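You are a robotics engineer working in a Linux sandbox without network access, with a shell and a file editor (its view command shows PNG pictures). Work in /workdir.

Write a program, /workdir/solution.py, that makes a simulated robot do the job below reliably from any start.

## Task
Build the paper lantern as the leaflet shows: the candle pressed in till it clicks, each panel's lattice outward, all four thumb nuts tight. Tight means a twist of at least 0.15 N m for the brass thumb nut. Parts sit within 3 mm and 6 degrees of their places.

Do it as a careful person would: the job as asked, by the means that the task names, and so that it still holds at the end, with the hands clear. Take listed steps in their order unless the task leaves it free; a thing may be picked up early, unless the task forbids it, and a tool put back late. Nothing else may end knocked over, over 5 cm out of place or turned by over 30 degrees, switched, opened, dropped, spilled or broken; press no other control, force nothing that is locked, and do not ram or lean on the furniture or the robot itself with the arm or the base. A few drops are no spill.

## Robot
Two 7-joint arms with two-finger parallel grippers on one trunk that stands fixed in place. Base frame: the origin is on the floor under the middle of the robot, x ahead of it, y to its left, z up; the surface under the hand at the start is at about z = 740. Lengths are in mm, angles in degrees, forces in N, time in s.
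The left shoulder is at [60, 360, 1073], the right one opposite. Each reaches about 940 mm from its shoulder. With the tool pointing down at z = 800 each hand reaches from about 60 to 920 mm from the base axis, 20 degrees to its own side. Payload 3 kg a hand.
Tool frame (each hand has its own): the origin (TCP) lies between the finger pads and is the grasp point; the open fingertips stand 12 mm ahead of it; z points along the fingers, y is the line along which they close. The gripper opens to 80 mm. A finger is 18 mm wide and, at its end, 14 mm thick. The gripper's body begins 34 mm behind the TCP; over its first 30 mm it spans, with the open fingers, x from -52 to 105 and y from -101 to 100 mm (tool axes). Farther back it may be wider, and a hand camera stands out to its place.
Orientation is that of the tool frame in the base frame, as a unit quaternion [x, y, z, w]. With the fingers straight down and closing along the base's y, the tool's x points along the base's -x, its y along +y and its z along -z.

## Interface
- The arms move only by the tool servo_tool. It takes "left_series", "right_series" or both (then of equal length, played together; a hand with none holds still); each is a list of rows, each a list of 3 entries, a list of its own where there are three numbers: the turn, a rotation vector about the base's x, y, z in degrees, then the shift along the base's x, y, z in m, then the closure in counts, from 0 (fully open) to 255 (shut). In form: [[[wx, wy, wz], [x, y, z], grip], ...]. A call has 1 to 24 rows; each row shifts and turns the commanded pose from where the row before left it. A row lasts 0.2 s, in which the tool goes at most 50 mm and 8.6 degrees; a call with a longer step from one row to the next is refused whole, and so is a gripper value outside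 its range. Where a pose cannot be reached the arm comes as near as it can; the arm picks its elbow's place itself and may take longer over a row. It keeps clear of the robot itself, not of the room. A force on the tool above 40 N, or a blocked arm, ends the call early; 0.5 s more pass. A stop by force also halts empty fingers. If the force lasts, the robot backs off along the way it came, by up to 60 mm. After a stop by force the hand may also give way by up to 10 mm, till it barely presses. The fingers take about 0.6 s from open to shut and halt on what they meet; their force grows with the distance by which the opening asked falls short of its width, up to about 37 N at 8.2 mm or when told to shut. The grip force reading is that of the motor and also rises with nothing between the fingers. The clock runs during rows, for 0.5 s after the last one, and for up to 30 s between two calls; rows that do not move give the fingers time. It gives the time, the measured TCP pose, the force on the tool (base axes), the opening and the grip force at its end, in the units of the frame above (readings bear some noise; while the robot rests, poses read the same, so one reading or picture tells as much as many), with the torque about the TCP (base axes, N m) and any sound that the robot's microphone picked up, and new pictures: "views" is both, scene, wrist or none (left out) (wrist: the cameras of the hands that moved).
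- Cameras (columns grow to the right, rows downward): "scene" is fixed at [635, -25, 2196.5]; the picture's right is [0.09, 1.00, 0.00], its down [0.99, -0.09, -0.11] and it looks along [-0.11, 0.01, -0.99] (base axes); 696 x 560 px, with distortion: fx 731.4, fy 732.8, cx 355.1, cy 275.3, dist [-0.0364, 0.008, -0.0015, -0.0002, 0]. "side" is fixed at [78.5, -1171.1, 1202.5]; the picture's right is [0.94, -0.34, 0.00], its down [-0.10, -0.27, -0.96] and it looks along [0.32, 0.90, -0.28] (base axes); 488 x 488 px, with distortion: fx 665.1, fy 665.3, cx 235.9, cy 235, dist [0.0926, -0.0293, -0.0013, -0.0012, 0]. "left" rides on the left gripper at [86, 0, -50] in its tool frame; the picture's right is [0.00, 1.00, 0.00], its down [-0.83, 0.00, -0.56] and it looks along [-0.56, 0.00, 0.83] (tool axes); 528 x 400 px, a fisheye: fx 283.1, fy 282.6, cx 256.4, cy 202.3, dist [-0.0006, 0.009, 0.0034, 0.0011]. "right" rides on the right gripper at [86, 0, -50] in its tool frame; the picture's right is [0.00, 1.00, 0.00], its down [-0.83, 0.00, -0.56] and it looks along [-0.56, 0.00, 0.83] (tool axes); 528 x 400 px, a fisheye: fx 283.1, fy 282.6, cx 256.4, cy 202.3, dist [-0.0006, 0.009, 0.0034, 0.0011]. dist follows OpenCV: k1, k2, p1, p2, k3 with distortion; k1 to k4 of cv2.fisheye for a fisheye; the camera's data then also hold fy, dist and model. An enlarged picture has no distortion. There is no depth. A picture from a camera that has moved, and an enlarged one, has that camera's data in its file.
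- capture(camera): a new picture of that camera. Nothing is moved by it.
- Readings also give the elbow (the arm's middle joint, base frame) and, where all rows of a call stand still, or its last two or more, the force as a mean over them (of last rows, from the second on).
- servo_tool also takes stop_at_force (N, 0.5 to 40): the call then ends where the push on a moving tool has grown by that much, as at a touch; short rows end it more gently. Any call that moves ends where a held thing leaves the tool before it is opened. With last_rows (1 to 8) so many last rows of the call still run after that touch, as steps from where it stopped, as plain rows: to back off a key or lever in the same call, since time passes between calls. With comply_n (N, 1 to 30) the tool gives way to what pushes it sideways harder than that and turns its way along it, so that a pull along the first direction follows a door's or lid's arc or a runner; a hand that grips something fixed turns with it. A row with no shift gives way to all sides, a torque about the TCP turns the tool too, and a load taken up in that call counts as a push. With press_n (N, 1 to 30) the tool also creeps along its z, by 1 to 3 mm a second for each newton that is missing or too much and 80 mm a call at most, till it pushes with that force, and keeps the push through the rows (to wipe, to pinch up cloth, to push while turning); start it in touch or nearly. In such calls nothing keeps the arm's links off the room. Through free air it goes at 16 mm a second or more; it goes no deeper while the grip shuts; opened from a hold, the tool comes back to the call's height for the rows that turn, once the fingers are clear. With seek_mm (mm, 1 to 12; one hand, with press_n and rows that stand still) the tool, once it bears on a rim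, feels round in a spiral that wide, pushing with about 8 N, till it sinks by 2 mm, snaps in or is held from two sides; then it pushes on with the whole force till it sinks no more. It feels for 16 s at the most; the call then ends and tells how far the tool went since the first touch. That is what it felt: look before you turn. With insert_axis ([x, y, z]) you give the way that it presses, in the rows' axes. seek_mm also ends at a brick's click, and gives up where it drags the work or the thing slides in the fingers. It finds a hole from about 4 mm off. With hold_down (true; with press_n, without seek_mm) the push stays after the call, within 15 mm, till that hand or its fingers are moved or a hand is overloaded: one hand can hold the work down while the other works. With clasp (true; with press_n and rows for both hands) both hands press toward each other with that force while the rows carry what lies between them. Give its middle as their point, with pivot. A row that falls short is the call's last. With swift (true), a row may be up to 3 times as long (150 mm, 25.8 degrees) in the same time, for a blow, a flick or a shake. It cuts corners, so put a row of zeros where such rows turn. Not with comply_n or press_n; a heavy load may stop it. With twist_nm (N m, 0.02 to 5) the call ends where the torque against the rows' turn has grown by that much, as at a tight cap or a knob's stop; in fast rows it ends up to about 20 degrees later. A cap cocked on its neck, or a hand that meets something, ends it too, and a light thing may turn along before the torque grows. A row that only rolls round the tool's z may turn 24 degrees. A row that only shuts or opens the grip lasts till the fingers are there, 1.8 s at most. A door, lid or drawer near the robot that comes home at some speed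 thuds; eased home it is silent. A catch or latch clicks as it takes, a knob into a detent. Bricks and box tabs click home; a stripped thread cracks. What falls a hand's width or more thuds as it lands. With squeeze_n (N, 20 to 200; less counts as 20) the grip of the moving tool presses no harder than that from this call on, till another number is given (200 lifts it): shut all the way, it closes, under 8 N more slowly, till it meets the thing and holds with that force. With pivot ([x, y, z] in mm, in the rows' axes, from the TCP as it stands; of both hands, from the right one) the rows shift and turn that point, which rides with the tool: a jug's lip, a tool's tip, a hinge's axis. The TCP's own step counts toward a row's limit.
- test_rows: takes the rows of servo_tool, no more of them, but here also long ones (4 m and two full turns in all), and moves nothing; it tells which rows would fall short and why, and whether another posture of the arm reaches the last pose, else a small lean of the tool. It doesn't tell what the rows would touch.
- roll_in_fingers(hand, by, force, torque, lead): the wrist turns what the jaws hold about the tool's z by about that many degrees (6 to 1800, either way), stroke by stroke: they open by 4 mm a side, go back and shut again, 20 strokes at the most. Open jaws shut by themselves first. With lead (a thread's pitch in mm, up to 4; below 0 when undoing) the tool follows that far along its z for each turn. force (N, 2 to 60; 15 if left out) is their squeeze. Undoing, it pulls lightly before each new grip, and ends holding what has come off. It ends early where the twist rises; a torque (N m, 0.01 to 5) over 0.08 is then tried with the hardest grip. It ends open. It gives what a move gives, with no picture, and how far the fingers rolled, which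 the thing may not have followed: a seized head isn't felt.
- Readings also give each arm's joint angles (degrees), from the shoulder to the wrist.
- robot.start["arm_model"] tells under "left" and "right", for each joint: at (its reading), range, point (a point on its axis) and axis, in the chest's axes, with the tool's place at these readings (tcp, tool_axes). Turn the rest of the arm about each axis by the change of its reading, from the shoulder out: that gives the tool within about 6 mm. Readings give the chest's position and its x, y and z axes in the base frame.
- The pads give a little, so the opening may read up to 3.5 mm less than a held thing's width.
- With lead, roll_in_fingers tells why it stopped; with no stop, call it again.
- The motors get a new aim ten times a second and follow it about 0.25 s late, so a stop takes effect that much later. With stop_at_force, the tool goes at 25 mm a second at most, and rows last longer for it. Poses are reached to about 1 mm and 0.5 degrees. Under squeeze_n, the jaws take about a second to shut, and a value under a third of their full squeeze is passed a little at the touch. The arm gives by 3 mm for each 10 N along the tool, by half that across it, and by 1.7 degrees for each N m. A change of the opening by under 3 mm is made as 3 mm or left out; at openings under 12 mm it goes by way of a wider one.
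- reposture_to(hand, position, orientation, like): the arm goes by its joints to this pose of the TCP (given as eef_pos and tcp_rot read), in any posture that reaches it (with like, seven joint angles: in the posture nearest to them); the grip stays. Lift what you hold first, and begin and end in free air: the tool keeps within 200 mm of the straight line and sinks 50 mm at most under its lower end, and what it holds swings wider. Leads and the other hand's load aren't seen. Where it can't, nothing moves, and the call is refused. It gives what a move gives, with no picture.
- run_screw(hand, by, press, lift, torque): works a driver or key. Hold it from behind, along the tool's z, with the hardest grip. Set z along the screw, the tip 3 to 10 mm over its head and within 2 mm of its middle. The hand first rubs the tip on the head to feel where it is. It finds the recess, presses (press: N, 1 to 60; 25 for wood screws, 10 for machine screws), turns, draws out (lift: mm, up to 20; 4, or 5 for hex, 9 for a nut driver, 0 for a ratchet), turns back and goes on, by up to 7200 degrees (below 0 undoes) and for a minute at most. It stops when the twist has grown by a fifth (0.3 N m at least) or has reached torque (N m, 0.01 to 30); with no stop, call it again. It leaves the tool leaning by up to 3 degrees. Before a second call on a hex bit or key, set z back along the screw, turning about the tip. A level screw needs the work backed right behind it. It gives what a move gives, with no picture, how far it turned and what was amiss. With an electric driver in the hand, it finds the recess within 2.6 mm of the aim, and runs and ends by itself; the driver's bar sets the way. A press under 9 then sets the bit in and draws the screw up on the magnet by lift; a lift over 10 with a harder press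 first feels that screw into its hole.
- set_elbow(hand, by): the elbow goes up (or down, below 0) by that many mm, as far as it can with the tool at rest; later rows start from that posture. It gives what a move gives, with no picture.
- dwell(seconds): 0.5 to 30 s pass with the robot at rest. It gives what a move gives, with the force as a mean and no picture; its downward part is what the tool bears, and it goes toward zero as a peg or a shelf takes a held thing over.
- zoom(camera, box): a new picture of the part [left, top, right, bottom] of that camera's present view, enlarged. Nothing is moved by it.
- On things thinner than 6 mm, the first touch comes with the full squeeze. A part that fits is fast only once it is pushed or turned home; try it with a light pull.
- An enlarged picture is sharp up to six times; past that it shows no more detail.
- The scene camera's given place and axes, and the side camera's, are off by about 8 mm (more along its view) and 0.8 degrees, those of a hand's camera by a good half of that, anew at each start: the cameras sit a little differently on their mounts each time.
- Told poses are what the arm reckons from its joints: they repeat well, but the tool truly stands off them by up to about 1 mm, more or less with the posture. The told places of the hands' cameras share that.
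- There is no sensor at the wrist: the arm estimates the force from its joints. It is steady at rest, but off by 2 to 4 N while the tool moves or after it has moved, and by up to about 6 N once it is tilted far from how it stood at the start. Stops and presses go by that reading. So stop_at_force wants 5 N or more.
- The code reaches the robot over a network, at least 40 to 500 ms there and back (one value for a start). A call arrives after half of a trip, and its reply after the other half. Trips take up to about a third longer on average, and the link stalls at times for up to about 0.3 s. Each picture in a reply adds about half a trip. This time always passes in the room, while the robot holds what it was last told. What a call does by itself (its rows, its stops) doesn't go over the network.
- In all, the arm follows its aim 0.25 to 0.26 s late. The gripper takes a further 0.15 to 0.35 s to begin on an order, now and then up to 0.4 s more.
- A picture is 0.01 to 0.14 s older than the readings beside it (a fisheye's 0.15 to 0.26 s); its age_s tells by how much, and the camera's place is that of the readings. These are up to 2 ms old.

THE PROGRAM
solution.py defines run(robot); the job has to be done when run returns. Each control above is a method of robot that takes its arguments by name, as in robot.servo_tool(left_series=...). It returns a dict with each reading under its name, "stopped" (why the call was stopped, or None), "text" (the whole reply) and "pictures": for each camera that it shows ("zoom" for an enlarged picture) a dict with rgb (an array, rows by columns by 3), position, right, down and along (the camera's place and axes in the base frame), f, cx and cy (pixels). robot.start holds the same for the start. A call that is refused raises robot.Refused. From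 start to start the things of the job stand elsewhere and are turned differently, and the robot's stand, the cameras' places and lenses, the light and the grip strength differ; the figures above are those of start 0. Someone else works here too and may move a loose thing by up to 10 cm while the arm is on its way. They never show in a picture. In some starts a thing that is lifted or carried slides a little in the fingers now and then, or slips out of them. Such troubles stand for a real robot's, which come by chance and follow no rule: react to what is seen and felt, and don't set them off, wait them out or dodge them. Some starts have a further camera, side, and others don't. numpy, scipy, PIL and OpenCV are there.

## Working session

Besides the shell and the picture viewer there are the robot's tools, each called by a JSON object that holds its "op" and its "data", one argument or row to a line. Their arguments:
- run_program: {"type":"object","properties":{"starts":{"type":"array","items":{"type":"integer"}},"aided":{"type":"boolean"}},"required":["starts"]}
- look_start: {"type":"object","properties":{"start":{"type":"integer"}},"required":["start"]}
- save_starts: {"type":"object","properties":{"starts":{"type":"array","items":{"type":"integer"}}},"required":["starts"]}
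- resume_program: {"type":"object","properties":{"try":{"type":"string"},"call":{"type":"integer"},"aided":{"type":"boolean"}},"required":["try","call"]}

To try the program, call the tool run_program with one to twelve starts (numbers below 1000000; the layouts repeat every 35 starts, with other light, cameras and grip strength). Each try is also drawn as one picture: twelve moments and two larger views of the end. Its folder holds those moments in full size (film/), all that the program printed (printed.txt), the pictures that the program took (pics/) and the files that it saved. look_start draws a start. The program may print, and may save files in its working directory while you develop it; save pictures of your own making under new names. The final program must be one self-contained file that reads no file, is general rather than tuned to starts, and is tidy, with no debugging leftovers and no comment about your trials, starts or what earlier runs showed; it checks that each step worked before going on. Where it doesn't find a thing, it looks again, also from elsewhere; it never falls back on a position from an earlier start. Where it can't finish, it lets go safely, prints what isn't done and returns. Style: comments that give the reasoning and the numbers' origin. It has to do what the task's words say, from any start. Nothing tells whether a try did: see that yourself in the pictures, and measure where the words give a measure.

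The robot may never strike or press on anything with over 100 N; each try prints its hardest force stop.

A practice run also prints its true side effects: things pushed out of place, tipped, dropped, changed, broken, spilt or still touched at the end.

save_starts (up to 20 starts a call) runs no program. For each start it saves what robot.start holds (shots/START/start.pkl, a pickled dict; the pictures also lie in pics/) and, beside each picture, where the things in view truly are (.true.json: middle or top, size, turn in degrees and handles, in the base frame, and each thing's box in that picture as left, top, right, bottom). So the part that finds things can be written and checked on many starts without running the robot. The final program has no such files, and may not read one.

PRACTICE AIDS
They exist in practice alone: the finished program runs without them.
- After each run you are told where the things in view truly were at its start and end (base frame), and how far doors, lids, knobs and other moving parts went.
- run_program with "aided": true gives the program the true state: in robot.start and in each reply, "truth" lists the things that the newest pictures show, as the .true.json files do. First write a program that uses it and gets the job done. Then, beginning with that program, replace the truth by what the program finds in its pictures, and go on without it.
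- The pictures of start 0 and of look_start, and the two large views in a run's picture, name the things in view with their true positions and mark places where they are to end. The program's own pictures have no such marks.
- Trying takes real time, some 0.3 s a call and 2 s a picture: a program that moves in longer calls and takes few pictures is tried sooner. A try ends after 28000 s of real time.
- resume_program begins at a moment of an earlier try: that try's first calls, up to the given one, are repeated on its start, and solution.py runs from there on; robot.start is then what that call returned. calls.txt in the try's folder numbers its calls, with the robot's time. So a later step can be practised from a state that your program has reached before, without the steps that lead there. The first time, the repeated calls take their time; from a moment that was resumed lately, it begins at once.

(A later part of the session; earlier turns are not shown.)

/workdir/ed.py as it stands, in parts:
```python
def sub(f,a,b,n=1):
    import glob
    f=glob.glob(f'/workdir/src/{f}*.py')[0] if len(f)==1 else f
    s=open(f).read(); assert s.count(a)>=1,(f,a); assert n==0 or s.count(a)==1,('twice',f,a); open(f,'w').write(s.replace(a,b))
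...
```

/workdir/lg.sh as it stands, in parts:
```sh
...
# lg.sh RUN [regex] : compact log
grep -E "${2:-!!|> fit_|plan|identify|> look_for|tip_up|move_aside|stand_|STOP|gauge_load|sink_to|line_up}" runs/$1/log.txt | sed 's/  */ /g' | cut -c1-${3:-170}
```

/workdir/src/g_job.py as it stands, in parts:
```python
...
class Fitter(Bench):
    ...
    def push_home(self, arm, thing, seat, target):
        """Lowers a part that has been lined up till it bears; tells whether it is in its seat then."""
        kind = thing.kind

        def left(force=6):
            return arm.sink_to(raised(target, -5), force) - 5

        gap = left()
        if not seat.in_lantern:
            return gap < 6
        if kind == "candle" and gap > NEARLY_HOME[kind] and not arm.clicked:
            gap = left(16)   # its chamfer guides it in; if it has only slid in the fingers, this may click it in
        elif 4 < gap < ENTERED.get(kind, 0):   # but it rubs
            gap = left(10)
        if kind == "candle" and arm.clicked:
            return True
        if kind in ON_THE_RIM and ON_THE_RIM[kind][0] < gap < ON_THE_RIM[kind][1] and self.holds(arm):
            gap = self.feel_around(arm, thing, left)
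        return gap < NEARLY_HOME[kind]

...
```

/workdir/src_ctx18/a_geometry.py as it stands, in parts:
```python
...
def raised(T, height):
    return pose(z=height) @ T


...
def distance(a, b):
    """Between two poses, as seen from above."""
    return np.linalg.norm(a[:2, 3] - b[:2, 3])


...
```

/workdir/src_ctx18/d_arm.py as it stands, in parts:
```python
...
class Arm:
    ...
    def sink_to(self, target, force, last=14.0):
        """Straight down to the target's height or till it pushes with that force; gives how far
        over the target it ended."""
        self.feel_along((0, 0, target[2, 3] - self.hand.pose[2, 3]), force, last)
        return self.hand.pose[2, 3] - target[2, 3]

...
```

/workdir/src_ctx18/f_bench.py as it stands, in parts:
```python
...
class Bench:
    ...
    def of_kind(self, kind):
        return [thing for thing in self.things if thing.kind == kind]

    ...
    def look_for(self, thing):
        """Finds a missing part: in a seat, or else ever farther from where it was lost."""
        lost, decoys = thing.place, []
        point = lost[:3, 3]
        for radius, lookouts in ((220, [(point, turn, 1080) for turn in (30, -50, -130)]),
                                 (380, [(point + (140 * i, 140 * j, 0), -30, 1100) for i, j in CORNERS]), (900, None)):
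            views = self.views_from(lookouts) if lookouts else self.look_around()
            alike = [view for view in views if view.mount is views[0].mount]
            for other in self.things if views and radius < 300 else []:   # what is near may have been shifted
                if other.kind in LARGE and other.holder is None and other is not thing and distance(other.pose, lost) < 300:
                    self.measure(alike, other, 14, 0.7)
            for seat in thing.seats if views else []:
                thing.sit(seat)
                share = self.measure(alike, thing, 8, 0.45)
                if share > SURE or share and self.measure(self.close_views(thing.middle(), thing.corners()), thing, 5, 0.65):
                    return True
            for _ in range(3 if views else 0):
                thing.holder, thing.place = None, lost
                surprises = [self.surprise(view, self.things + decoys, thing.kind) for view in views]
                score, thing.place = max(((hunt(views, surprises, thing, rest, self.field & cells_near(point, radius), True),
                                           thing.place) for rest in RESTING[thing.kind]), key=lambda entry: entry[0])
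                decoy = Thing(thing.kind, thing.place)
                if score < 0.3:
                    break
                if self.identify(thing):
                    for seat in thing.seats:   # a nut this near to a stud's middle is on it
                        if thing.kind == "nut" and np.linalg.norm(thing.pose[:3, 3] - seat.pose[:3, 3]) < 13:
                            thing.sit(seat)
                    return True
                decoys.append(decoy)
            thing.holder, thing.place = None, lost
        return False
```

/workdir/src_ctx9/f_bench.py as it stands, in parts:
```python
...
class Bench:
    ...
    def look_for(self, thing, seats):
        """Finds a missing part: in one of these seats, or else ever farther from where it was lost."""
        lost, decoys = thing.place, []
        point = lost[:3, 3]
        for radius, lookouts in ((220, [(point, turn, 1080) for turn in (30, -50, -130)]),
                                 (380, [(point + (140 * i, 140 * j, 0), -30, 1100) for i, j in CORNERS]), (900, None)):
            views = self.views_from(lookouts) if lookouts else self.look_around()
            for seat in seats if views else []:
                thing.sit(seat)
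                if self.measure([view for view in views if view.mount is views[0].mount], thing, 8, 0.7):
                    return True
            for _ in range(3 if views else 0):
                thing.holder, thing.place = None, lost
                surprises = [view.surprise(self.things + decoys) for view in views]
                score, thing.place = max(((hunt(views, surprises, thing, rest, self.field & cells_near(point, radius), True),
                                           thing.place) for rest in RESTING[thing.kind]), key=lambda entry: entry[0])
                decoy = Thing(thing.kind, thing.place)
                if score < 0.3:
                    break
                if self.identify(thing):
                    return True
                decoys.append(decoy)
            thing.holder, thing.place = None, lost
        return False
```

```bash
cd /workdir && L=runs/079_start176/log.txt; grep -E "> fit_|!!|DROP|plan |> finish|first_shove =>|draw_off|look_for|identify" $L | sed 's/  */ /g' | awk '$1>262' | cut -c1-190 | head -50; n=$(grep -n DROP $L | tail -1 | cut -d: -f1); tail -n +$n $L | sed 's/  */ /g' | grep -v "steer\|joints" | cut -c1-170 | head -30; sed -n '/def measure/,/def find_again/p' src/f_bench.py
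```

```text
 264 486 plan => left panel(632.8 229.7 748.0|-95.7 -0.0 2.2) grip(-15.0 0.0 114.0|180.0 0.0 180.0)c0.6 seat(408.4 91.4 770.0|-127.1 0.0 0.0)
 282 517 > finish left panel(407.8 91.7 769.7|-126.8 -0.2 -0.2) seat(407.7 91.4 770.0|-126.8 0.0 0.0)
 288 531 > fit_panel 
 288 531 !! stand_panel_up the fallen panel can't be got at
 291 534 plan => left panel(673.0 226.5 748.0|-95.1 0.0 2.1) grip(-15.0 0.0 114.0|180.0 0.0 180.0)c0.6 seat(419.8 7.7 770.0|-36.9 0.0 0.0)
 295 541 plan => left panel(670.7 224.8 748.0|-95.1 0.0 1.5) grip(-15.0 0.0 114.0|180.0 0.0 180.0)c0.6 seat(419.8 7.7 770.0|-36.9 0.0 0.0)
 300 552 DROP (669.7 224.1 772.5|-95.1 -0.1 1.5)
 302 555 !! fit_panel staged
 329 592 > fit_panel 
 329 592 !! stand_panel_up the fallen panel can't be got at
 332 596 plan => left panel(672.0 224.6 748.0|-95.2 0.0 -1.7) grip(0.0 0.0 124.5|180.0 0.0 180.0)c4.0 seat(419.8 7.7 770.0|-36.9 0.0 0.0)
 353 630 > finish left panel(420.1 7.1 769.7|-36.7 0.1 0.1) seat(419.6 7.7 770.0|-37.3 0.0 0.0)
 357 635 > fit_panel 
 357 635 !! stand_panel_up the fallen panel can't be got at
 360 639 plan => left panel(712.0 223.0 748.0|-94.9 0.0 3.1) grip(15.0 0.0 114.0|-0.0 0.0 180.0)c0.6 seat(492.1 103.0 770.0|142.8 0.0 0.0)
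 378 670 > finish left panel(492.7 102.9 770.1|143.3 -0.0 0.0) seat(492.2 103.2 770.0|142.9 0.0 0.0)
 382 675 > fit_panel 
 382 675 !! stand_panel_up the fallen panel can't be got at
 382 675 > draw_off panel(667.5 403.1 794.5|-127.2 90.0 0.0)
 395 702 > look_for panel(628.5 351.7 0.0|0.0 0.0 0.0)
 407 722 look_for => True
 407 722 > fit_panel 
 410 728 plan => left panel(408.5 92.2 770.0|-126.6 0.0 0.1) grip(15.0 0.0 114.0|-0.0 0.0 180.0)c0.6 seat(504.1 19.8 770.0|52.9 0.0 0.0)
 434 770 > finish left panel(504.9 18.9 770.3|53.1 -0.2 0.2) seat(504.1 19.5 770.0|53.0 0.0 0.0)
 438 774 > fit_frame 
 439 774 plan => left frame(410.7 394.6 740.0|37.9 0.0 0.0) grip(62.0 -0.0 15.5|90.0 0.0 180.0)c0.0 seat(456.5 54.9 900.0|-36.9 0.0 0.0)
 457 803 > finish left frame(455.4 55.5 898.9|-36.9 0.0 -0.5) seat(455.0 55.6 900.0|-37.2 0.0 0.0)
 300 552 DROP (669.7 224.1 772.5|-95.1 -0.1 1.5)
 302 555 !! fit_panel staged
 303 558 > put left panel(669.5 224.6 948.1|-95.1 -0.1 1.5) seat(670.9 225.5 748.0|-95.1 0.0 0.0)
 303 558 > lower left panel(669.5 224.6 948.1|-95.1 -0.1 1.5) seat(670.9 225.5 748.0|-95.1 0.0 0.0) 0 0 False
 306 560 fit 2 panel:0.78 | panel(0.7 0.2 0.0|0.0 -0.1 0.2) 
 306 560 fit 2 panel:0.97 | panel(-2.0 0.3 -23.6|0.2 0.7 0.2) 
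 306 560 gauge_load left panel(550.9 226.2 913.6|-94.9 0.6 0.0) => 0.97
 306 560 > square_up left panel(550.9 226.2 913.6|-94.9 0.6 0.0)
 308 566 touch stopped in row 8 ( F [-2.4, -0.2, 0.0] T [0.2, -0.33, -0.05] o 3.2
 308 566 sink_to left (349.1 604.9 865.5|138.3 0.7 -179.8) 5 => 13.30
 311 570 shut 4.4 34.3
 314 571 fit 2 panel:1.00 | panel(1.1 -0.3 -0.1|0.1 0.1 -0.0) 
 317 575 fit 2 panel:1.00 | panel(0.0 0.2 -0.1|0.1 0.0 0.0) 
 317 575 gauge_load left panel(550.7 224.9 938.8|-94.8 0.1 -0.3) => 1.00
 319 579 fit 1 panel:0.93 panel stand:1.00 panel:1.00 | panel stand(0.3 -0.2 -1.0|0.2 0.0 0.0) 
 319 579 line_up left panel(671.0 225.3 773.8|-94.8 0.1 -0.3) seat(670.7 225.1 748.0|-94.9 0.0 0.0) => True True
 326 588 touch stopped in row 12 F [-1.2, -1.5, -1.4] T [0.15, -0.17, -0.12] o 4.4
 326 588 sink_to left (672.3 241.4 857.6|84.9 0.1 180.0) 6 => 5.05
 326 588 lower => True
 326 588 > release left panel(670.8 224.6 748.0|-94.8 0.0 -0.3) seat(670.7 225.1 748.0|-94.9 0.0 0.0)
 329 592 > fit_panel 
 329 592 > stand_panel_up panel(667.5 403.1 794.5|-127.2 90.0 0.0)
 329 592 > first_shove panel(667.5 403.1 794.5|-127.2 90.0 0.0) base(455.8 55.7 740.0|-36.9 0.0 0.0) 
 329 592 > first_shove panel(667.5 403.1 794.5|-127.2 90.0 0.0) panel stand(690.7 223.4 740.0|-94.9 0.0 0.0) 
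 329 592 !! stand_panel_up the fallen panel can't be got at
 331 596 fit 1 panel stand:1.00 panel:1.00 panel:1.00 | panel stand(-0.5 0.8 -0.7|-0.2 0.0 0.0) panel(0.5 1.3 -0.7|-0.3 0.0 -1.7) panel(-0.2 0.8 -0.7|-0.3 0.0 2.8) 
 331 596 lattice_turn panel(672.0 224.6 748.0|-95.2 0.0 -1.7) => 0
 331 596 lattice_turn panel(711.5 221.8 748.0|-95.2 0.0 2.8) => 0
 332 596 plan => left panel(672.0 224.6 748.0|-95.2 0.0 -1.7) grip(0.0 0.0 124.5|180.0 0.0 180.0)c4.0 seat(419.8 7.7 770.0|-36.9 0.0 0.0)
 335 603 fit 1 panel:0.99 panel stand:0.97 panel:0.26 | panel stand(0.4 -1.0 -0.6|0.2 0.0 0.0) panel(1.6 -1.0 -0.6|0.3 0.0 -2.0) panel(3.9 -1.0 -0.6|-0.5 0.0 -0.4) 
    def measure(self, views, thing, span=6, least=SEEN):
        """Fits the thing, and what it stands in, to the views; gives the share of its edges that
        they show there, or 0 if that is too little."""
        chain = [thing]
        while chain[-1].holder is not None:
            chain.append(chain[-1].holder)
        root = chain.pop()
        if root.kind.endswith("stand"):   # the neighbours lean within their play too
            chain = self.group(root)[1:]
        movers = [root, *chain]
        parts = [thing] + [part for part in self.group(root) if part is not thing]
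        start, best = root.place, (0.0, [part.place for part in movers])
        # A panel leans to one side of its slot or the other, by as much as it is thick at its top.
        for lean in (0, -2, 2) if thing.kind == "panel" and root.kind == "panel stand" else (0,):
            root.place = start
            for part in movers:
                part.settle()
            thing.place = thing.place @ pose(roll=lean)
            unknowns = [(root, (4,) * 6 if root.aloft else ON_TABLE, pose(*root.middle()))]
            unknowns += [(part, PLAY[part.kind]) for part in chain]
            share = fit(views, unknowns, self.things, span, parts)[0]
            root.settle()
            if share > max(least, best[0]):
                best = share, [part.place for part in movers]
            if share > SURE:
                break
        for part, place in zip(movers, best[1]):
            part.place = place
        return best[0]

    def spot(self, views, thing, where):
        """Searches these cells for a thing that stands on the table; tells whether it is there."""
        others, best = self.others(thing), (0.0, thing.pose)
        least = 0.75 if thing.kind in ("candle", "nut") else 0.65   # few edges are more easily matched by chance
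        for other in others:
            if other.holder is None and other.kind != "frame":
                where = where & (self.gap_to(other) > CELL)
        # The leaflet may hide a thing from one camera, and from far off the two differ by a few mm.
        each = [[view for view in views if view.mount is arm.mount] for arm in self.arms]
        for some in [views] + each * all(each):
            for _ in search(some, self.group(thing), others, where):
                for own in filter(None, each[::-self.nearest_arm(thing.pose).side]):
                    share = self.measure(own, thing, 8, least)
                    if share > SURE:
                        return True
                    if share > best[0]:
                        best = share, thing.pose
            if best[0]:
                break
        thing.pose = best[1]
        return best[0] > 0

    def add(self, thing, *contents):
        """Finds a new thing in the overview, or else in views from elsewhere."""
        self.things += [thing, *contents]
        try:
            if not self.spot(self.overview, thing, self.field):
                self.find_anywhere(thing)
        except Setback:
            del self.things[self.things.index(thing):]
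            raise
        thing.home = thing.place
        return thing

    def find_anywhere(self, thing):
        for shift in (100, -60):
            if self.spot(self.look_around(shift), thing, self.field):
                return
        raise Setback(f"the {thing.kind} is not to be seen")

    def find_again(self, arm, thing):
```

```bash
cd /workdir
for s in 177 171; do L=runs/079_start$s/log.txt; n=$(grep -n "> scoop_up" $L | tail -1 | cut -d: -f1); echo == $s; tail -n +$n $L | sed 's/  */ /g' | grep -v "steer\|joints\|touch\|gauge_load" | cut -c1-150 | head -30; done
```

```text
== 177
 401 891 > scoop_up panel(508.2 31.8 742.2|134.2 0.0 90.0) left grip(0.0 0.0 114.0|-0.0 0.0 180.0)c0.0 seat(613.1 275.3 748.0|114.6 0.0 0.0) base(440.
 401 891 > skim left -0.60
 406 910 sink_to left (629.4 149.7 749.1|134.2 0.0 180.0) 6 => 3.00
 409 923 follow 56 None (546.2 68.1 825.6|134.3 0.1 -141.9) goal (546.9 69.4 826.7|134.2 0.0 -142.0) F [0.1, -5.1, 0.5] [-11. 40. 36. 112. 15. 52. -36
 409 923 skim => True
 410 925 shut 4.3 32.4
 411 927 > find_again left base(434.4 -19.0 740.0|-43.7 0.0 0.0)
 413 930 search base(434.6 -17.8 740.0|-45.4 0.0 0.0) 0.43
 413 930 fit 1 base:0.79 post:0.73 post:0.84 post:0.94 post:0.75 panel:0.55 panel:0.79 panel:0.70 candle:0.76 | base(0.1 -0.5 -1.3|0.7 0.0 0.0) 
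 413 930 search base(434.1 -17.8 740.0|-45.4 0.0 0.0) 0.43
 413 930 fit 1 base:0.79 post:0.75 post:0.84 post:0.94 post:0.75 panel:0.55 panel:0.79 panel:0.69 candle:0.76 | base(0.4 -0.2 -1.3|0.7 0.0 0.0) 
 413 930 search base(434.0 -18.5 740.0|-45.4 0.0 0.0) 0.42
 413 930 fit 1 base:0.79 post:0.73 post:0.84 post:0.94 post:0.75 panel:0.55 panel:0.79 panel:0.70 candle:0.76 | base(0.0 0.5 -1.3|0.7 0.0 0.0) 
 413 930 search base(423.2 -20.6 740.0|-37.0 0.0 0.0) 0.35
 413 930 fit 1 base:0.16 post:0.69 post:0.09 post:0.37 post:0.28 panel:0.06 panel:0.21 panel:0.29 candle:0.15 | base(1.3 1.7 -0.3|-0.6 0.0 0.0) f413_3
 413 930 > put left panel(433.9 -21.1 1005.7|134.9 -0.0 0.3) seat(613.1 275.3 748.0|114.6 0.0 0.0)
 413 930 > lower left panel(433.9 -21.1 1005.7|134.9 -0.0 0.3) seat(613.1 275.3 748.0|114.6 0.0 0.0) 0 0 False
 416 936 fit 2 panel:0.99 | panel(-0.2 0.5 0.1|0.0 0.2 0.0) 
 418 941 fit 1 panel:0.86 panel stand:0.98 | panel stand(1.0 1.7 -0.2|0.2 0.0 0.0) 
 418 941 line_up left panel(612.5 274.0 772.8|114.7 0.1 0.2) seat(615.0 275.2 748.0|114.8 0.0 0.0) => True True
 424 951 sink_to left (615.4 275.2 856.9|114.8 -0.2 180.0) 6 => -0.07
 425 952 lower => False
 425 952 > lower left panel(614.6 274.9 772.6|114.7 0.1 0.1) seat(615.0 275.2 748.0|114.8 0.0 0.0) 0 0 True
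 428 955 fit 2 panel:0.99 | panel(-0.1 -0.0 0.1|0.0 0.1 -0.1) 
 430 959 fit 1 panel:0.90 panel stand:0.98 | panel stand(-0.1 0.1 -0.2|0.1 0.0 0.0) 
 430 959 line_up left panel(613.7 273.6 772.4|114.9 0.1 0.2) seat(615.0 275.4 748.0|114.9 0.0 0.0) => True True
 433 965 sink_to left (615.6 275.4 856.7|114.8 -0.3 -179.9) 6 => 0.27
 434 967 lower => False
 434 967 > lower left panel(614.8 275.2 772.7|114.8 0.1 0.2) seat(615.0 275.4 748.0|114.9 0.0 0.0) 1 0 True
 437 969 fit 2 panel:0.99 | panel(-0.1 -0.0 0.1|0.0 0.1 0.1) 
== 171
 740 1947 > scoop_up panel(466.4 85.3 742.2|157.3 0.0 90.0) left grip(0.0 0.0 114.0|-0.0 0.0 180.0)c0.0 seat(746.7 291.8 748.0|84.1 0.0 0.0) base(449.
 740 1947 > skim left -0.60
 744 1962 sink_to left (531.5 241.3 749.1|157.3 0.0 180.0) 6 => 3.60
 747 1976 follow 57 None (485.8 131.3 826.4|157.6 0.0 -142.1) goal (485.3 130.5 827.3|157.3 0.0 -142.0) F [1.9, 0.4, 0.9] [-29. 29. 48. 137. 33. 32. -
 747 1976 skim => True
 748 1978 shut 4.6 30.7
 749 1980 > find_again left base(446.3 -5.6 740.0|-23.2 0.0 0.0)
 751 1984 search base(446.2 -6.5 740.0|-23.2 0.0 0.0) 0.44
 751 1984 fit 1 base:0.84 post:0.88 post:0.94 post:0.89 post:0.79 panel:0.64 panel:0.81 candle:0.80 | base(-0.2 0.7 -0.8|0.5 0.0 0.0) 
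 751 1984 > put left panel(446.5 -5.1 1005.1|136.7 0.2 0.1) seat(746.7 291.8 748.0|84.1 0.0 0.0)
 751 1984 > lower left panel(446.5 -5.1 1005.1|136.7 0.2 0.1) seat(746.7 291.8 748.0|84.1 0.0 0.0) 0 0 False
 754 1988 fit 2 panel:1.00 | panel(-1.7 0.1 0.4|-0.2 0.0 -0.1) 
 756 1992 fit 1 panel:0.93 panel stand:1.00 panel:0.96 | panel stand(0.6 0.3 -0.7|-0.2 0.0 0.0) 
 756 1992 line_up left panel(747.0 292.2 772.2|84.3 0.3 0.0) seat(747.0 291.1 748.0|83.9 0.0 0.0) => True True
 761 2002 sink_to left (747.3 292.7 856.6|84.1 -0.0 -179.9) 6 => -0.24
 762 2003 lower => False
 762 2003 > lower left panel(747.1 291.2 773.2|84.2 0.4 -0.1) seat(747.0 291.1 748.0|83.9 0.0 0.0) 0 0 True
 765 2007 fit 2 panel:1.00 | panel(0.2 0.2 0.3|-0.1 -0.3 0.0) 
 767 2011 fit 1 panel:0.89 panel stand:1.00 panel:0.96 | panel stand(0.2 -0.2 -0.8|0.0 0.0 0.0) 
 767 2011 line_up left panel(746.1 292.0 772.8|84.0 0.1 0.1) seat(746.7 291.0 748.0|83.9 0.0 0.0) => True True
 769 2017 sink_to left (747.3 293.0 856.4|84.2 0.3 -180.0) 6 => -0.76
 770 2018 lower => False
 770 2018 > lower left panel(747.2 290.3 773.3|84.0 0.1 0.0) seat(746.7 291.0 748.0|83.9 0.0 0.0) 1 0 True
 773 2022 fit 2 panel:1.00 | panel(0.0 0.0 0.2|-0.0 -0.1 -0.0) 
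 775 2026 fit 1 panel:0.89 panel stand:1.00 panel:0.95 | panel stand(-0.2 0.1 -0.8|0.0 0.0 0.0) 
 775 2026 line_up left panel(746.4 291.3 772.7|83.9 0.2 0.1) seat(746.8 291.2 748.0|83.9 0.0 0.0) => True True
 779 2034 sink_to left (747.5 294.4 856.1|84.3 0.4 -179.9) 6 => -0.64
 780 2036 lower => False
 780 2036 > lower left panel(747.2 291.9 773.4|83.9 0.2 -0.1) seat(746.8 291.2 748.0|83.9 0.0 0.0) -1 0 True
 783 2039 fit 2 panel:0.96 | panel(-0.0 0.0 0.2|-0.0 -0.1 0.0) 
```

```bash
cd /workdir
python3 - <<'E'
from ed import *
sub('src/g_job.py','''        kind = thing.kind

        def left(force=6):
            return arm.sink_to(raised(target, -5), force) - 5
''','''        kind = thing.kind
        beyond = 14 if kind == "panel" and not seat.in_lantern else 5   # one that was scooped up may sit deep in the fingers

        def left(force=6):
            return arm.sink_to(raised(target, -beyond), force, beyond + 9) - beyond
''')
sub('src/f_bench.py','''        lost, decoys = thing.place, []
''','''        lost, decoys = thing.place, []
        seats = [seat for seat in thing.seats   # another may have been put there since
                 if all(distance(seat.pose, other.pose) > 20 for other in self.of_kind(thing.kind) if other.holder is seat.holder)]
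''')
sub('src/f_bench.py','for seat in thing.seats if views else []:','for seat in seats if views else []:')
sub('src/f_bench.py','for seat in thing.seats:   # a nut','for seat in seats:   # a nut')
E
for s in 169 170 171 173 174 177 179; do echo == $s; grep -E "> scoop_up|> shove|> drag|> draw_off|did not come|STOP" runs/079_start$s/log.txt | sed 's/  */ /g; s/grip.*seat([^)]*)//; s/stopped in row.*limit at/ /' | awk '{k=$4; if(k=="shove") printf "%s:sh ",$1; else if (k=="scoop_up") printf "\n%s:SC %s %s %s %s %s %s %s %s ",$1,$5,$6,$7,$8,$9,$10,$11,$12; else if ($3=="!!") printf "FAIL "; else if ($3=="STOP") printf "[%s %s] ",$1,($4=="None"?$6:$4); else printf "%s:%s ",$1,k}' | sed 's/\[[0-9]* snap\] //g' | cut -c1-260; echo; done
```

```text
== 169
[129 stopped] [274 thud] 289:sh 312:sh 341:sh 
376:SC panel(399.7 146.8 742.2|-166.0 0.0 -90.0) left base(434.0 -85.3 
386:SC the fallen panel did not come up  401:sh 446:sh 465:sh 486:sh 505:sh 559:sh 579:sh 603:sh [609 40] 634:sh 670:sh 693:sh 726:sh 762:sh [766 40] 779:sh 830:sh 854:sh 876:sh 921:sh 957:sh [961 40] 974:sh [978 40] 991:sh [995 40] 1008:sh 1027:sh 1082:sh 110

== 170
[132 stopped] [321 thud] 335:sh [369 thud] 384:draw_off 384:drag 408:sh 428:sh 452:sh 475:sh 498:sh 519:sh 541:sh 
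562:SC panel(434.5 32.7 742.2|25.7 0.0 -90.0) left base(422.2 -83.2 
571:SC the fallen panel did not come up  587:sh 
607:SC panel(437.2 25.3 742.2|27.2 -0.0 -90.0) right base(426.1 -91.4 
619:SC the fallen panel did not come up  633:sh 
653:SC panel(438.8 16.9 742.2|28.3 0.0 -90.0) right base(430.3 -99.5 
665:SC the fallen panel did not come up  
687:SC panel(451.5 11.4 742.2|31.4 -0.0 -90.0) right base(434.6 -107.5 
698:SC the fallen panel did not come up  721:sh 
747:SC panel(452.3 5.0 742.2|31.4 -0.0 -90.0) right base(439.3 -115.2 
761:SC the fallen panel did not come up  776:sh 
802:SC panel(454.7 -3.1 742.2|31.7 0.0 -90.0) right base(444.1 -123.0 
813:SC the fallen panel did not come up  842:sh [845 stopped] 859:sh 
880:SC panel(387.9 94.9 742.2|-144.9 -0.0 -90.0) right base(448.8 -130.7 
891:SC the fallen panel did not come up  975:sh 
1054:SC panel(469.0 -17.8 742.2|38.5 0.0 -90.0) right base(454.1 -138.2 
1065:SC the fallen panel did not come up  1080:sh 
1114:SC panel(387.7 69.0 742.2|-137.6 -0.0 -90.0) right base(459.7 -145.3 
1125:SC the fallen panel did not come up  1183:sh 
1239:SC panel(384.0 56.6 742.2|-134.5 0.0 -90.0) right base(465.9 -152.0 
1250:SC the fallen panel did not come up  1277:sh 1341:sh 1403:sh 

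== 171
[148 stopped] [323 thud,] 336:sh 355:sh 377:sh [411 thud,] 426:draw_off 426:drag 452:sh 473:sh 
494:SC panel(590.4 489.7 742.2|4.6 0.0 90.0) left panel stand(700.0 
504:SC the fallen panel did not come up  
517:SC panel(590.9 481.7 742.2|3.9 0.0 90.0) left panel stand(700.7 
527:SC the fallen panel did not come up  
543:SC panel(590.9 472.2 742.2|3.4 0.0 90.0) left panel stand(701.3 
552:SC the fallen panel did not come up  
565:SC panel(591.2 464.5 742.2|2.8 0.0 90.0) left panel stand(701.9 
576:SC the fallen panel did not come up  592:draw_off 592:sh 612:draw_off 612:sh 633:draw_off 
633:SC panel(479.5 235.9 742.2|-21.1 0.0 90.0) left base(452.7 9.7 719:sh 
740:SC panel(466.4 85.3 742.2|157.3 0.0 90.0) left base(449.8 2.8 

== 173
[131 stopped] [401 thud] 421:draw_off 421:drag 447:sh 
470:SC panel(429.0 27.0 742.2|168.4 0.0 -90.0) left base(372.6 -212.6 [694 stopped] 

== 174
[130 stopped] [296 thud] 310:sh 333:sh 354:sh 377:sh 
397:SC panel(406.6 315.2 742.2|-148.8 -0.0 -90.0) left base(494.8 99.1 [424 stopped] [425 thud] 438:sh 463:sh 
484:SC panel(481.3 198.9 742.2|-177.2 0.0 90.0) left base(497.4 91.5 

== 177
[115 stopped] [342 thud] 359:sh 381:sh 
401:SC panel(508.2 31.8 742.2|134.2 0.0 90.0) left base(440.9 -12.7 [544 thud] 

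== 179
[116 stopped] 278:draw_off 278:drag 304:sh 329:sh 
352:SC panel(491.3 110.6 742.2|58.4 0.0 90.0) left base(405.0 123.0 [591 stopped] 796:drag 810:drag 
```

```bash
cd /workdir
grep -E "^ *[0-9]+ +[0-9]+ +(fit [0-9] base|> drag|> find_again|> shove)" runs/079_start170/log.txt | awk '$1>=375 && $1<720' | sed 's/  */ /g; s/ post:[0-9.]*//g; s/ panel:[0-9.]*//g' | cut -c1-150; sed -n '/def find_again/,/^    def [a-z_]*(self.*:$/p' src/f_bench.py | head -24
```

```text
 378 880 fit 3 base:0.65 candle:0.27 | base(-1.2 0.3 -1.0|-0.1 0.0 0.0) f378_26
 384 902 > drag base(445.4 0.2 740.0|-43.2 0.0 0.0) [-25.88 -96.59 0. ]
 394 936 > find_again left base(422.9 -93.4 740.0|-43.2 0.0 0.0)
 396 938 fit 1 base:0.80 candle:0.64 | base(1.0 2.1 -0.7|-0.2 0.0 0.0) 
 396 938 fit 1 base:0.80 candle:0.64 | base(0.3 0.7 -0.7|-0.2 0.0 0.0) 
 396 938 fit 1 base:0.80 candle:0.64 | base(0.1 2.3 -0.7|-0.2 0.0 0.0) 
 402 951 fit 3 base:0.94 candle:0.79 | base(0.8 -1.0 -2.2|-0.1 0.0 0.0) 
 408 972 > shove panel(315.5 165.8 742.2|-92.9 0.0 -90.0) left (414.2 117.2 740.0|-32.9 0.0 0.0)
 422 1016 fit 3 base:0.94 candle:0.79 | base(-0.4 0.3 -1.9|0.0 0.0 0.0) 
 428 1038 > shove panel(498.0 124.8 742.2|77.2 0.0 -90.0) left (340.2 152.5 740.0|172.2 0.0 0.0)
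 445 1085 fit 3 base:0.98 candle:0.64 | base(0.6 -0.4 -2.2|0.0 0.0 0.0) 
 452 1115 > shove panel(403.3 140.8 742.2|81.8 0.0 -90.0) right (410.2 94.4 740.0|111.8 0.0 0.0)
 469 1163 fit 3 base:0.84 candle:0.86 | base(-0.6 0.5 -1.9|0.0 0.0 0.0) 
 475 1182 > shove panel(480.2 43.7 742.2|46.6 -0.0 -90.0) left (617.4 45.8 740.0|161.6 0.0 0.0)
 491 1235 fit 3 base:0.72 candle:0.61 | base(-1.2 0.6 -0.9|-0.2 0.0 0.0) 
 498 1260 > shove panel(603.0 -69.1 742.2|31.7 0.0 -90.0) right (603.2 6.8 740.0|121.7 0.0 0.0)
 513 1321 fit 3 base:0.75 candle:0.60 | base(0.2 -0.3 -0.6|-0.0 0.0 0.0) 
 519 1341 > shove panel(636.7 -48.0 742.2|31.1 0.0 -90.0) left (458.3 131.2 740.0|141.1 0.0 0.0)
 535 1391 fit 3 base:0.89 candle:0.77 | base(0.8 -0.6 -1.6|0.1 0.0 0.0) 
 541 1412 > shove panel(506.0 84.8 742.2|51.7 -0.0 -90.0) left (410.7 94.4 740.0|106.7 0.0 0.0)
 556 1452 fit 3 base:0.19 candle:0.24 | base(-2.1 -6.0 -0.1|1.4 0.0 0.0) f556_69
 581 1533 fit 3 base:0.19 candle:0.09 | base(-1.5 -5.5 -0.3|-1.6 0.0 0.0) f581_75
 587 1552 > shove panel(443.8 27.5 742.2|27.7 0.0 -90.0) left (404.7 85.4 740.0|112.7 0.0 0.0)
 601 1588 fit 3 base:0.19 candle:0.12 | base(-3.1 -5.8 0.0|-1.3 0.0 0.0) f601_81
 627 1670 fit 3 base:0.11 candle:0.18 | base(0.6 -4.5 0.4|-2.0 0.0 0.0) f627_87
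 633 1691 > shove panel(447.0 20.6 742.2|29.5 0.0 -90.0) left (406.1 77.3 740.0|114.5 0.0 0.0)
 647 1726 fit 3 base:0.09 candle:0.10 | base(-0.1 -6.5 -0.1|-0.9 0.0 0.0) f647_93
 675 1812 fit 3 base:0.11 candle:0.17 | base(-0.6 -4.4 0.1|1.8 0.0 0.0) f675_99
 707 1915 fit 3 base:0.10 candle:0.05 | base(-1.9 -2.2 0.3|1.0 0.0 0.0) f707_117
    def find_again(self, arm, thing):
        """For a thing that isn't where it was: someone may have moved it by up to 100 mm."""
        while thing.holder is not None:
            thing = thing.holder
        middle, views = thing.middle(), []
        near = self.field & cells_near(middle, 160)
        for turn in (0, -70, 70):
            self.go(arm, arm.lookout(middle, turn, 1120))
            views.append(arm.look())
            if self.spot(views, thing, near):
                return
        small = thing.kind not in LARGE
        if small:   # it may have toppled
            self.miss(thing)
        if small or self.load(arm):
            raise Setback(f"the {thing.kind} is not where it was")
        self.find_anywhere(thing)

    # ---- Finding a part that has fallen

    def miss(self, thing):
```

```bash
cd /workdir
L=runs/079_start169/log.txt; grep -E "> shove|follow|STOP|sink_to|> scoop" $L | awk '$1>=341 && $1<800' | sed 's/  */ /g; s/stopped in row.*limit at//; s/(the readings.*//; s/goal ([^)]*)//' | cut -c1-165 | head -44
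```

```text
 341 773 > shove panel(402.9 229.9 742.2|177.0 -0.0 -90.0) right (420.9 90.0 740.0|-68.0 0.0 0.0)
 347 795 sink_to right (403.7 244.4 749.1|-93.0 0.0 -180.0) 6 => 3.20
 349 802 follow 28 None (393.9 159.0 753.6|-68.0 0.1 -179.7)  F [-0.6, 0.6, 0.0] [ 51. 41. 6. 110. -8. 29. -49.]
 376 890 > scoop_up panel(399.7 146.8 742.2|-166.0 0.0 -90.0) left grip(-15.0 0.0 114.0|-0.0 0.0 180.0)c0.6 seat(660.3 348.4 748.0|92.7 0.0 0.0) base(434.0 -85.3 740
 381 908 sink_to left (404.6 189.2 749.1|-166.0 0.0 -180.0) 6 => 3.10
 384 921 follow 56 None (432.3 76.4 826.2|-166.0 -0.2 -142.0)  F [0.2, 0.4, -0.9] [-26. 35. 42. 152. -40. -20. 62.]
 401 966 > shove panel(410.3 131.7 750.9|12.3 -9.1 89.5) left (431.7 70.0 740.0|-82.7 0.0 0.0)
 405 981 sink_to left (353.0 71.7 749.1|12.3 0.0 180.0) 6 => 3.00
 406 983 follow 5 None (366.7 80.0 753.7|7.3 -0.3 180.0)  F [-1.4, 0.9, -1.3] [ 38. 23. 3. 150. -11. 7. -122.]
 446 1107 > shove panel(422.0 135.1 750.6|8.1 -8.7 89.3) left (437.8 77.2 740.0|-77.0 0.0 0.0)
 450 1122 sink_to left (360.4 79.6 749.1|8.0 0.0 180.0) 6 => 3.10
 451 1124 follow 4 None (372.5 79.5 753.6|12.9 0.0 180.0)  F [-0.5, -0.4, -0.7] [ 24. 24. 12. 148. -31. 10. -102.]
 465 1158 > shove panel(427.7 137.4 750.5|9.6 -9.0 89.2) left (446.1 74.7 740.0|-85.5 0.0 0.0)
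 471 1173 sink_to left (367.6 80.2 749.1|9.5 0.0 180.0) 6 => 3.00
 472 1175 follow 5 None (381.5 87.5 753.3|4.4 0.2 -179.9)  F [-0.6, 0.8, -0.8] [ 17. 25. 16. 147. -36. 11. -108.]
 486 1212 > shove panel(439.8 137.7 752.9|4.8 -11.4 89.6) left (452.9 73.7 740.0|-90.3 0.0 0.0)
 490 1228 sink_to left (375.5 85.7 749.0|4.7 0.0 180.0) 6 => 3.10
 491 1229 follow 6 None (389.6 92.4 753.4|-0.6 0.1 179.9)  F [-0.8, -0.1, -1.6] [ 11. 26. 20. 146. -42. 13. -110.]
 505 1265 > shove panel(452.0 139.3 752.3|-0.3 -11.5 88.9) left (459.2 74.4 740.0|-95.5 0.0 0.0)
 510 1281 sink_to left (383.0 75.4 749.1|-0.5 0.0 180.0) 6 => 3.10
 511 1282 follow 5 None (395.7 80.4 753.0|-5.6 -0.0 179.7)  F [-1.4, 0.3, -0.6] [ 8. 28. 24. 143. -46. 15. -112.]
 559 1443 > shove panel(461.9 140.4 755.1|-2.4 -13.5 89.3) left (467.0 75.6 740.0|-92.5 0.0 0.0)
 564 1455 sink_to left (391.8 97.0 749.1|-2.5 0.0 180.0) 6 => 3.30
 565 1457 follow 5 None (405.4 96.0 753.2|-2.5 -0.2 179.9)  F [-1.4, -0.6, -1.5] [ 50. 25. -8. 146. 21. 10. -161.]
 579 1492 > shove panel(469.1 141.4 755.4|-2.2 -14.8 89.4) left (459.0 82.2 740.0|-97.4 0.0 0.0)
 589 1513 sink_to left (534.1 74.2 758.7|177.6 0.0 180.0) 6 => 20.80
 603 1546 > shove panel(469.0 141.3 755.5|-2.2 -14.9 89.3) left (458.9 82.1 740.0|-97.4 0.0 0.0)
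 608 1563 sink_to left (534.0 74.0 758.8|177.6 0.0 -180.0) 6 => 21.60
 609 1564 STOP  40 N 
 634 1636 > shove panel(468.9 141.2 755.4|-2.2 -14.7 89.6) left (458.8 82.1 740.0|-97.3 0.0 0.0)
 644 1659 sink_to left (534.0 74.0 758.7|177.7 0.0 180.0) 6 => 20.90
 670 1733 > shove panel(469.0 141.2 755.0|-2.2 -14.6 89.1) left (458.9 82.1 740.0|-97.4 0.0 0.0)
 679 1754 sink_to left (534.1 73.9 758.3|177.6 0.0 -180.0) 6 => 21.10
 693 1786 > shove panel(468.9 141.4 754.6|-2.2 -14.5 89.2) left (458.8 82.2 740.0|-97.4 0.0 0.0)
 700 1805 sink_to left (534.0 74.1 757.9|177.6 0.0 180.0) 6 => 21.80
 726 1881 > shove panel(468.8 141.1 755.1|-2.2 -14.4 89.4) left (458.7 81.9 740.0|-97.4 0.0 0.0)
 736 1902 sink_to left (533.9 73.8 758.4|177.6 0.0 180.0) 6 => 21.50
 762 1974 > shove panel(469.0 141.2 755.9|-2.2 -15.0 89.5) left (458.9 82.1 740.0|-97.4 0.0 0.0)
 766 1988 STOP  40 N 
 779 2018 > shove panel(469.1 141.2 757.1|-2.2 -15.4 89.7) left (459.1 82.0 740.0|-97.3 0.0 0.0)
 784 2035 sink_to left (534.1 74.0 760.5|177.7 0.0 -180.0) 6 => 19.30
```

```bash
cd /workdir && L=runs/079_start174/log.txt; grep -E "STOP|sink_to|gauge_load|line_up|> scoop|!!|shut" $L | awk '$1>=397 && $1<530' | sed 's/  */ /g; s/(the readings.*//; s/seat([^)]*)//' | cut -c1-140 | head -22; echo; grep -E "STOP|hunt|identify|look_for|fit [0-9] nut" runs/079_start173/log.txt | awk '$1>=690' | sed 's/  */ /g; s/(the readings.*//' | cut -c1-130 | head -24
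```

```text
 397 934 > scoop_up panel(406.6 315.2 742.2|-148.8 -0.0 -90.0) left grip(0.0 0.0 114.0|-0.0 0.0 180.0)c0.0  base(494.8 99.1 740.0|-35.1 0.0 
 402 954 sink_to left (385.9 349.5 749.1|-148.8 0.0 -180.0) 6 => 2.90
 406 969 shut 4.3 32.0
 414 988 !! gauge_load the panel's lattice is on its other face
 418 994 gauge_load left panel(591.9 216.1 938.0|-95.4 -0.2 -0.2) => 0.99
 420 1001 sink_to left (407.2 514.1 838.3|123.1 0.7 180.0) 5 => 9.83
 423 1010 shut 4.3 32.2
 424 1011 STOP stopped in row 3 (left hand): the held thing left the tool; the commanded pose is now the measured one heard None
 424 1011 !! square_up the left arm was stopped on its way: stopped in row 3 (left hand): the held thing left the tool; the commanded pose i
 424 1011 !! put the panel has slipped from the fingers
 425 1013 STOP None heard thud
 443 1068 sink_to left (536.9 590.9 749.1|-147.3 0.0 -180.0) 6 => 3.40
 468 1152 sink_to left (369.2 258.0 749.1|2.8 0.0 180.0) 6 => 3.40
 484 1195 > scoop_up panel(481.3 198.9 742.2|-177.2 0.0 90.0) left grip(0.0 0.0 114.0|-0.0 0.0 180.0)c0.0  base(497.4 91.5 740.0|-38.4 0.0 0
 489 1212 sink_to left (473.2 367.7 749.1|-177.2 0.0 180.0) 6 => 3.40
 493 1227 shut 4.3 32.1
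 499 1237 gauge_load left panel(593.6 221.2 937.7|84.7 -1.4 0.0) => 1.00
 501 1242 line_up left panel(713.0 335.5 772.1|84.6 -0.1 -0.3)  => True True
 508 1254 sink_to left (712.1 333.1 857.0|84.7 1.4 -180.0) 6 => -0.11
 512 1259 gauge_load left panel(773.1 275.8 936.8|84.5 0.3 -0.2) => 1.00
 514 1262 line_up left panel(713.0 335.7 771.4|84.6 -0.3 -0.2)  => True True
 517 1269 sink_to left (712.0 332.3 856.9|84.7 1.0 180.0) 6 => -0.81

 693 1586 fit 1 nut:0.97 | nut(2.1 2.2 -1.3|0.0 0.0 0.0) 
 694 1589 STOP stopped in row 10 (right hand): the held thing left the tool; the commanded pose is now the measured one heard None
 696 1594 > look_for nut(685.0 -494.7 0.0|0.0 0.0 0.0)
 702 1603 hunt nut(750.6 -383.6 742.4|12.9 -15.5 -3.2) (0.0 0.0 0.0|0.0 0.0 0.0) True => 1.93
 702 1603 hunt nut(747.6 -383.2 758.1|44.5 -5.7 179.3) (0.0 0.0 0.0|0.0 0.0 180.0) True => 1.92
 702 1603 hunt nut(756.0 -389.6 752.4|11.7 88.5 -131.4) (0.0 0.0 0.0|0.0 90.0 0.0) True => 1.97
 702 1603 > identify nut(756.0 -389.6 752.4|11.7 88.5 -131.4)
 708 1617 hunt nut(745.7 -382.4 740.0|-174.6 0.0 0.0) (0.0 0.0 0.0|0.0 0.0 0.0) False => 2.34
 708 1617 fit 3 nut:0.47 | nut(0.4 -2.3 0.3|-2.1 0.0 0.0) f708_112
 708 1617 hunt nut(745.9 -382.3 757.0|-42.8 0.0 180.0) (0.0 0.0 0.0|0.0 0.0 180.0) False => 2.13
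 708 1617 fit 3 nut:0.28 | nut(-1.1 -1.4 -0.2|2.7 0.0 0.0) f708_113
 708 1617 hunt nut(755.1 -385.4 752.1|152.5 90.0 0.0) (0.0 0.0 0.0|0.0 90.0 0.0) False => 2.59
 708 1617 fit 3 nut:0.65 | nut(0.7 1.3 0.3|-0.0 0.0 7.2) f708_114
 708 1617 hunt nut(746.3 -382.2 741.1|-169.9 2.1 -1.5) (0.0 0.0 0.0|0.0 0.0 0.0) True => 2.36
 708 1617 fit 3 nut:0.45 | nut(-0.8 -2.6 -0.9|-0.3 6.2 -3.1) f708_115
 708 1617 hunt nut(744.0 -381.2 762.4|113.0 13.1 167.4) (0.0 0.0 0.0|0.0 0.0 180.0) True => 2.31
 708 1617 fit 3 nut:0.41 | nut(1.4 -1.4 -0.0|-5.0 4.7 -4.2) f708_116
 708 1617 hunt nut(752.8 -387.2 753.6|-149.7 78.6 65.4) (0.0 0.0 0.0|0.0 90.0 0.0) True => 2.63
 708 1617 fit 3 nut:0.69 | nut(1.2 -1.6 -0.9|-1.8 6.9 0.6) f708_117
 708 1617 identify => False
 708 1617 hunt nut(641.2 -697.1 881.9|167.3 9.1 -4.9) (0.0 0.0 0.0|0.0 0.0 0.0) True => 0.38
 708 1617 hunt nut(639.3 -710.0 889.5|-145.5 9.9 -175.1) (0.0 0.0 0.0|0.0 0.0 180.0) True => 0.44
 708 1617 hunt nut(626.9 -702.9 879.8|-39.0 59.8 -4.3) (0.0 0.0 0.0|0.0 90.0 0.0) True => 0.37
 708 1617 > identify nut(639.3 -710.0 889.5|-145.5 9.9 -175.1)
```

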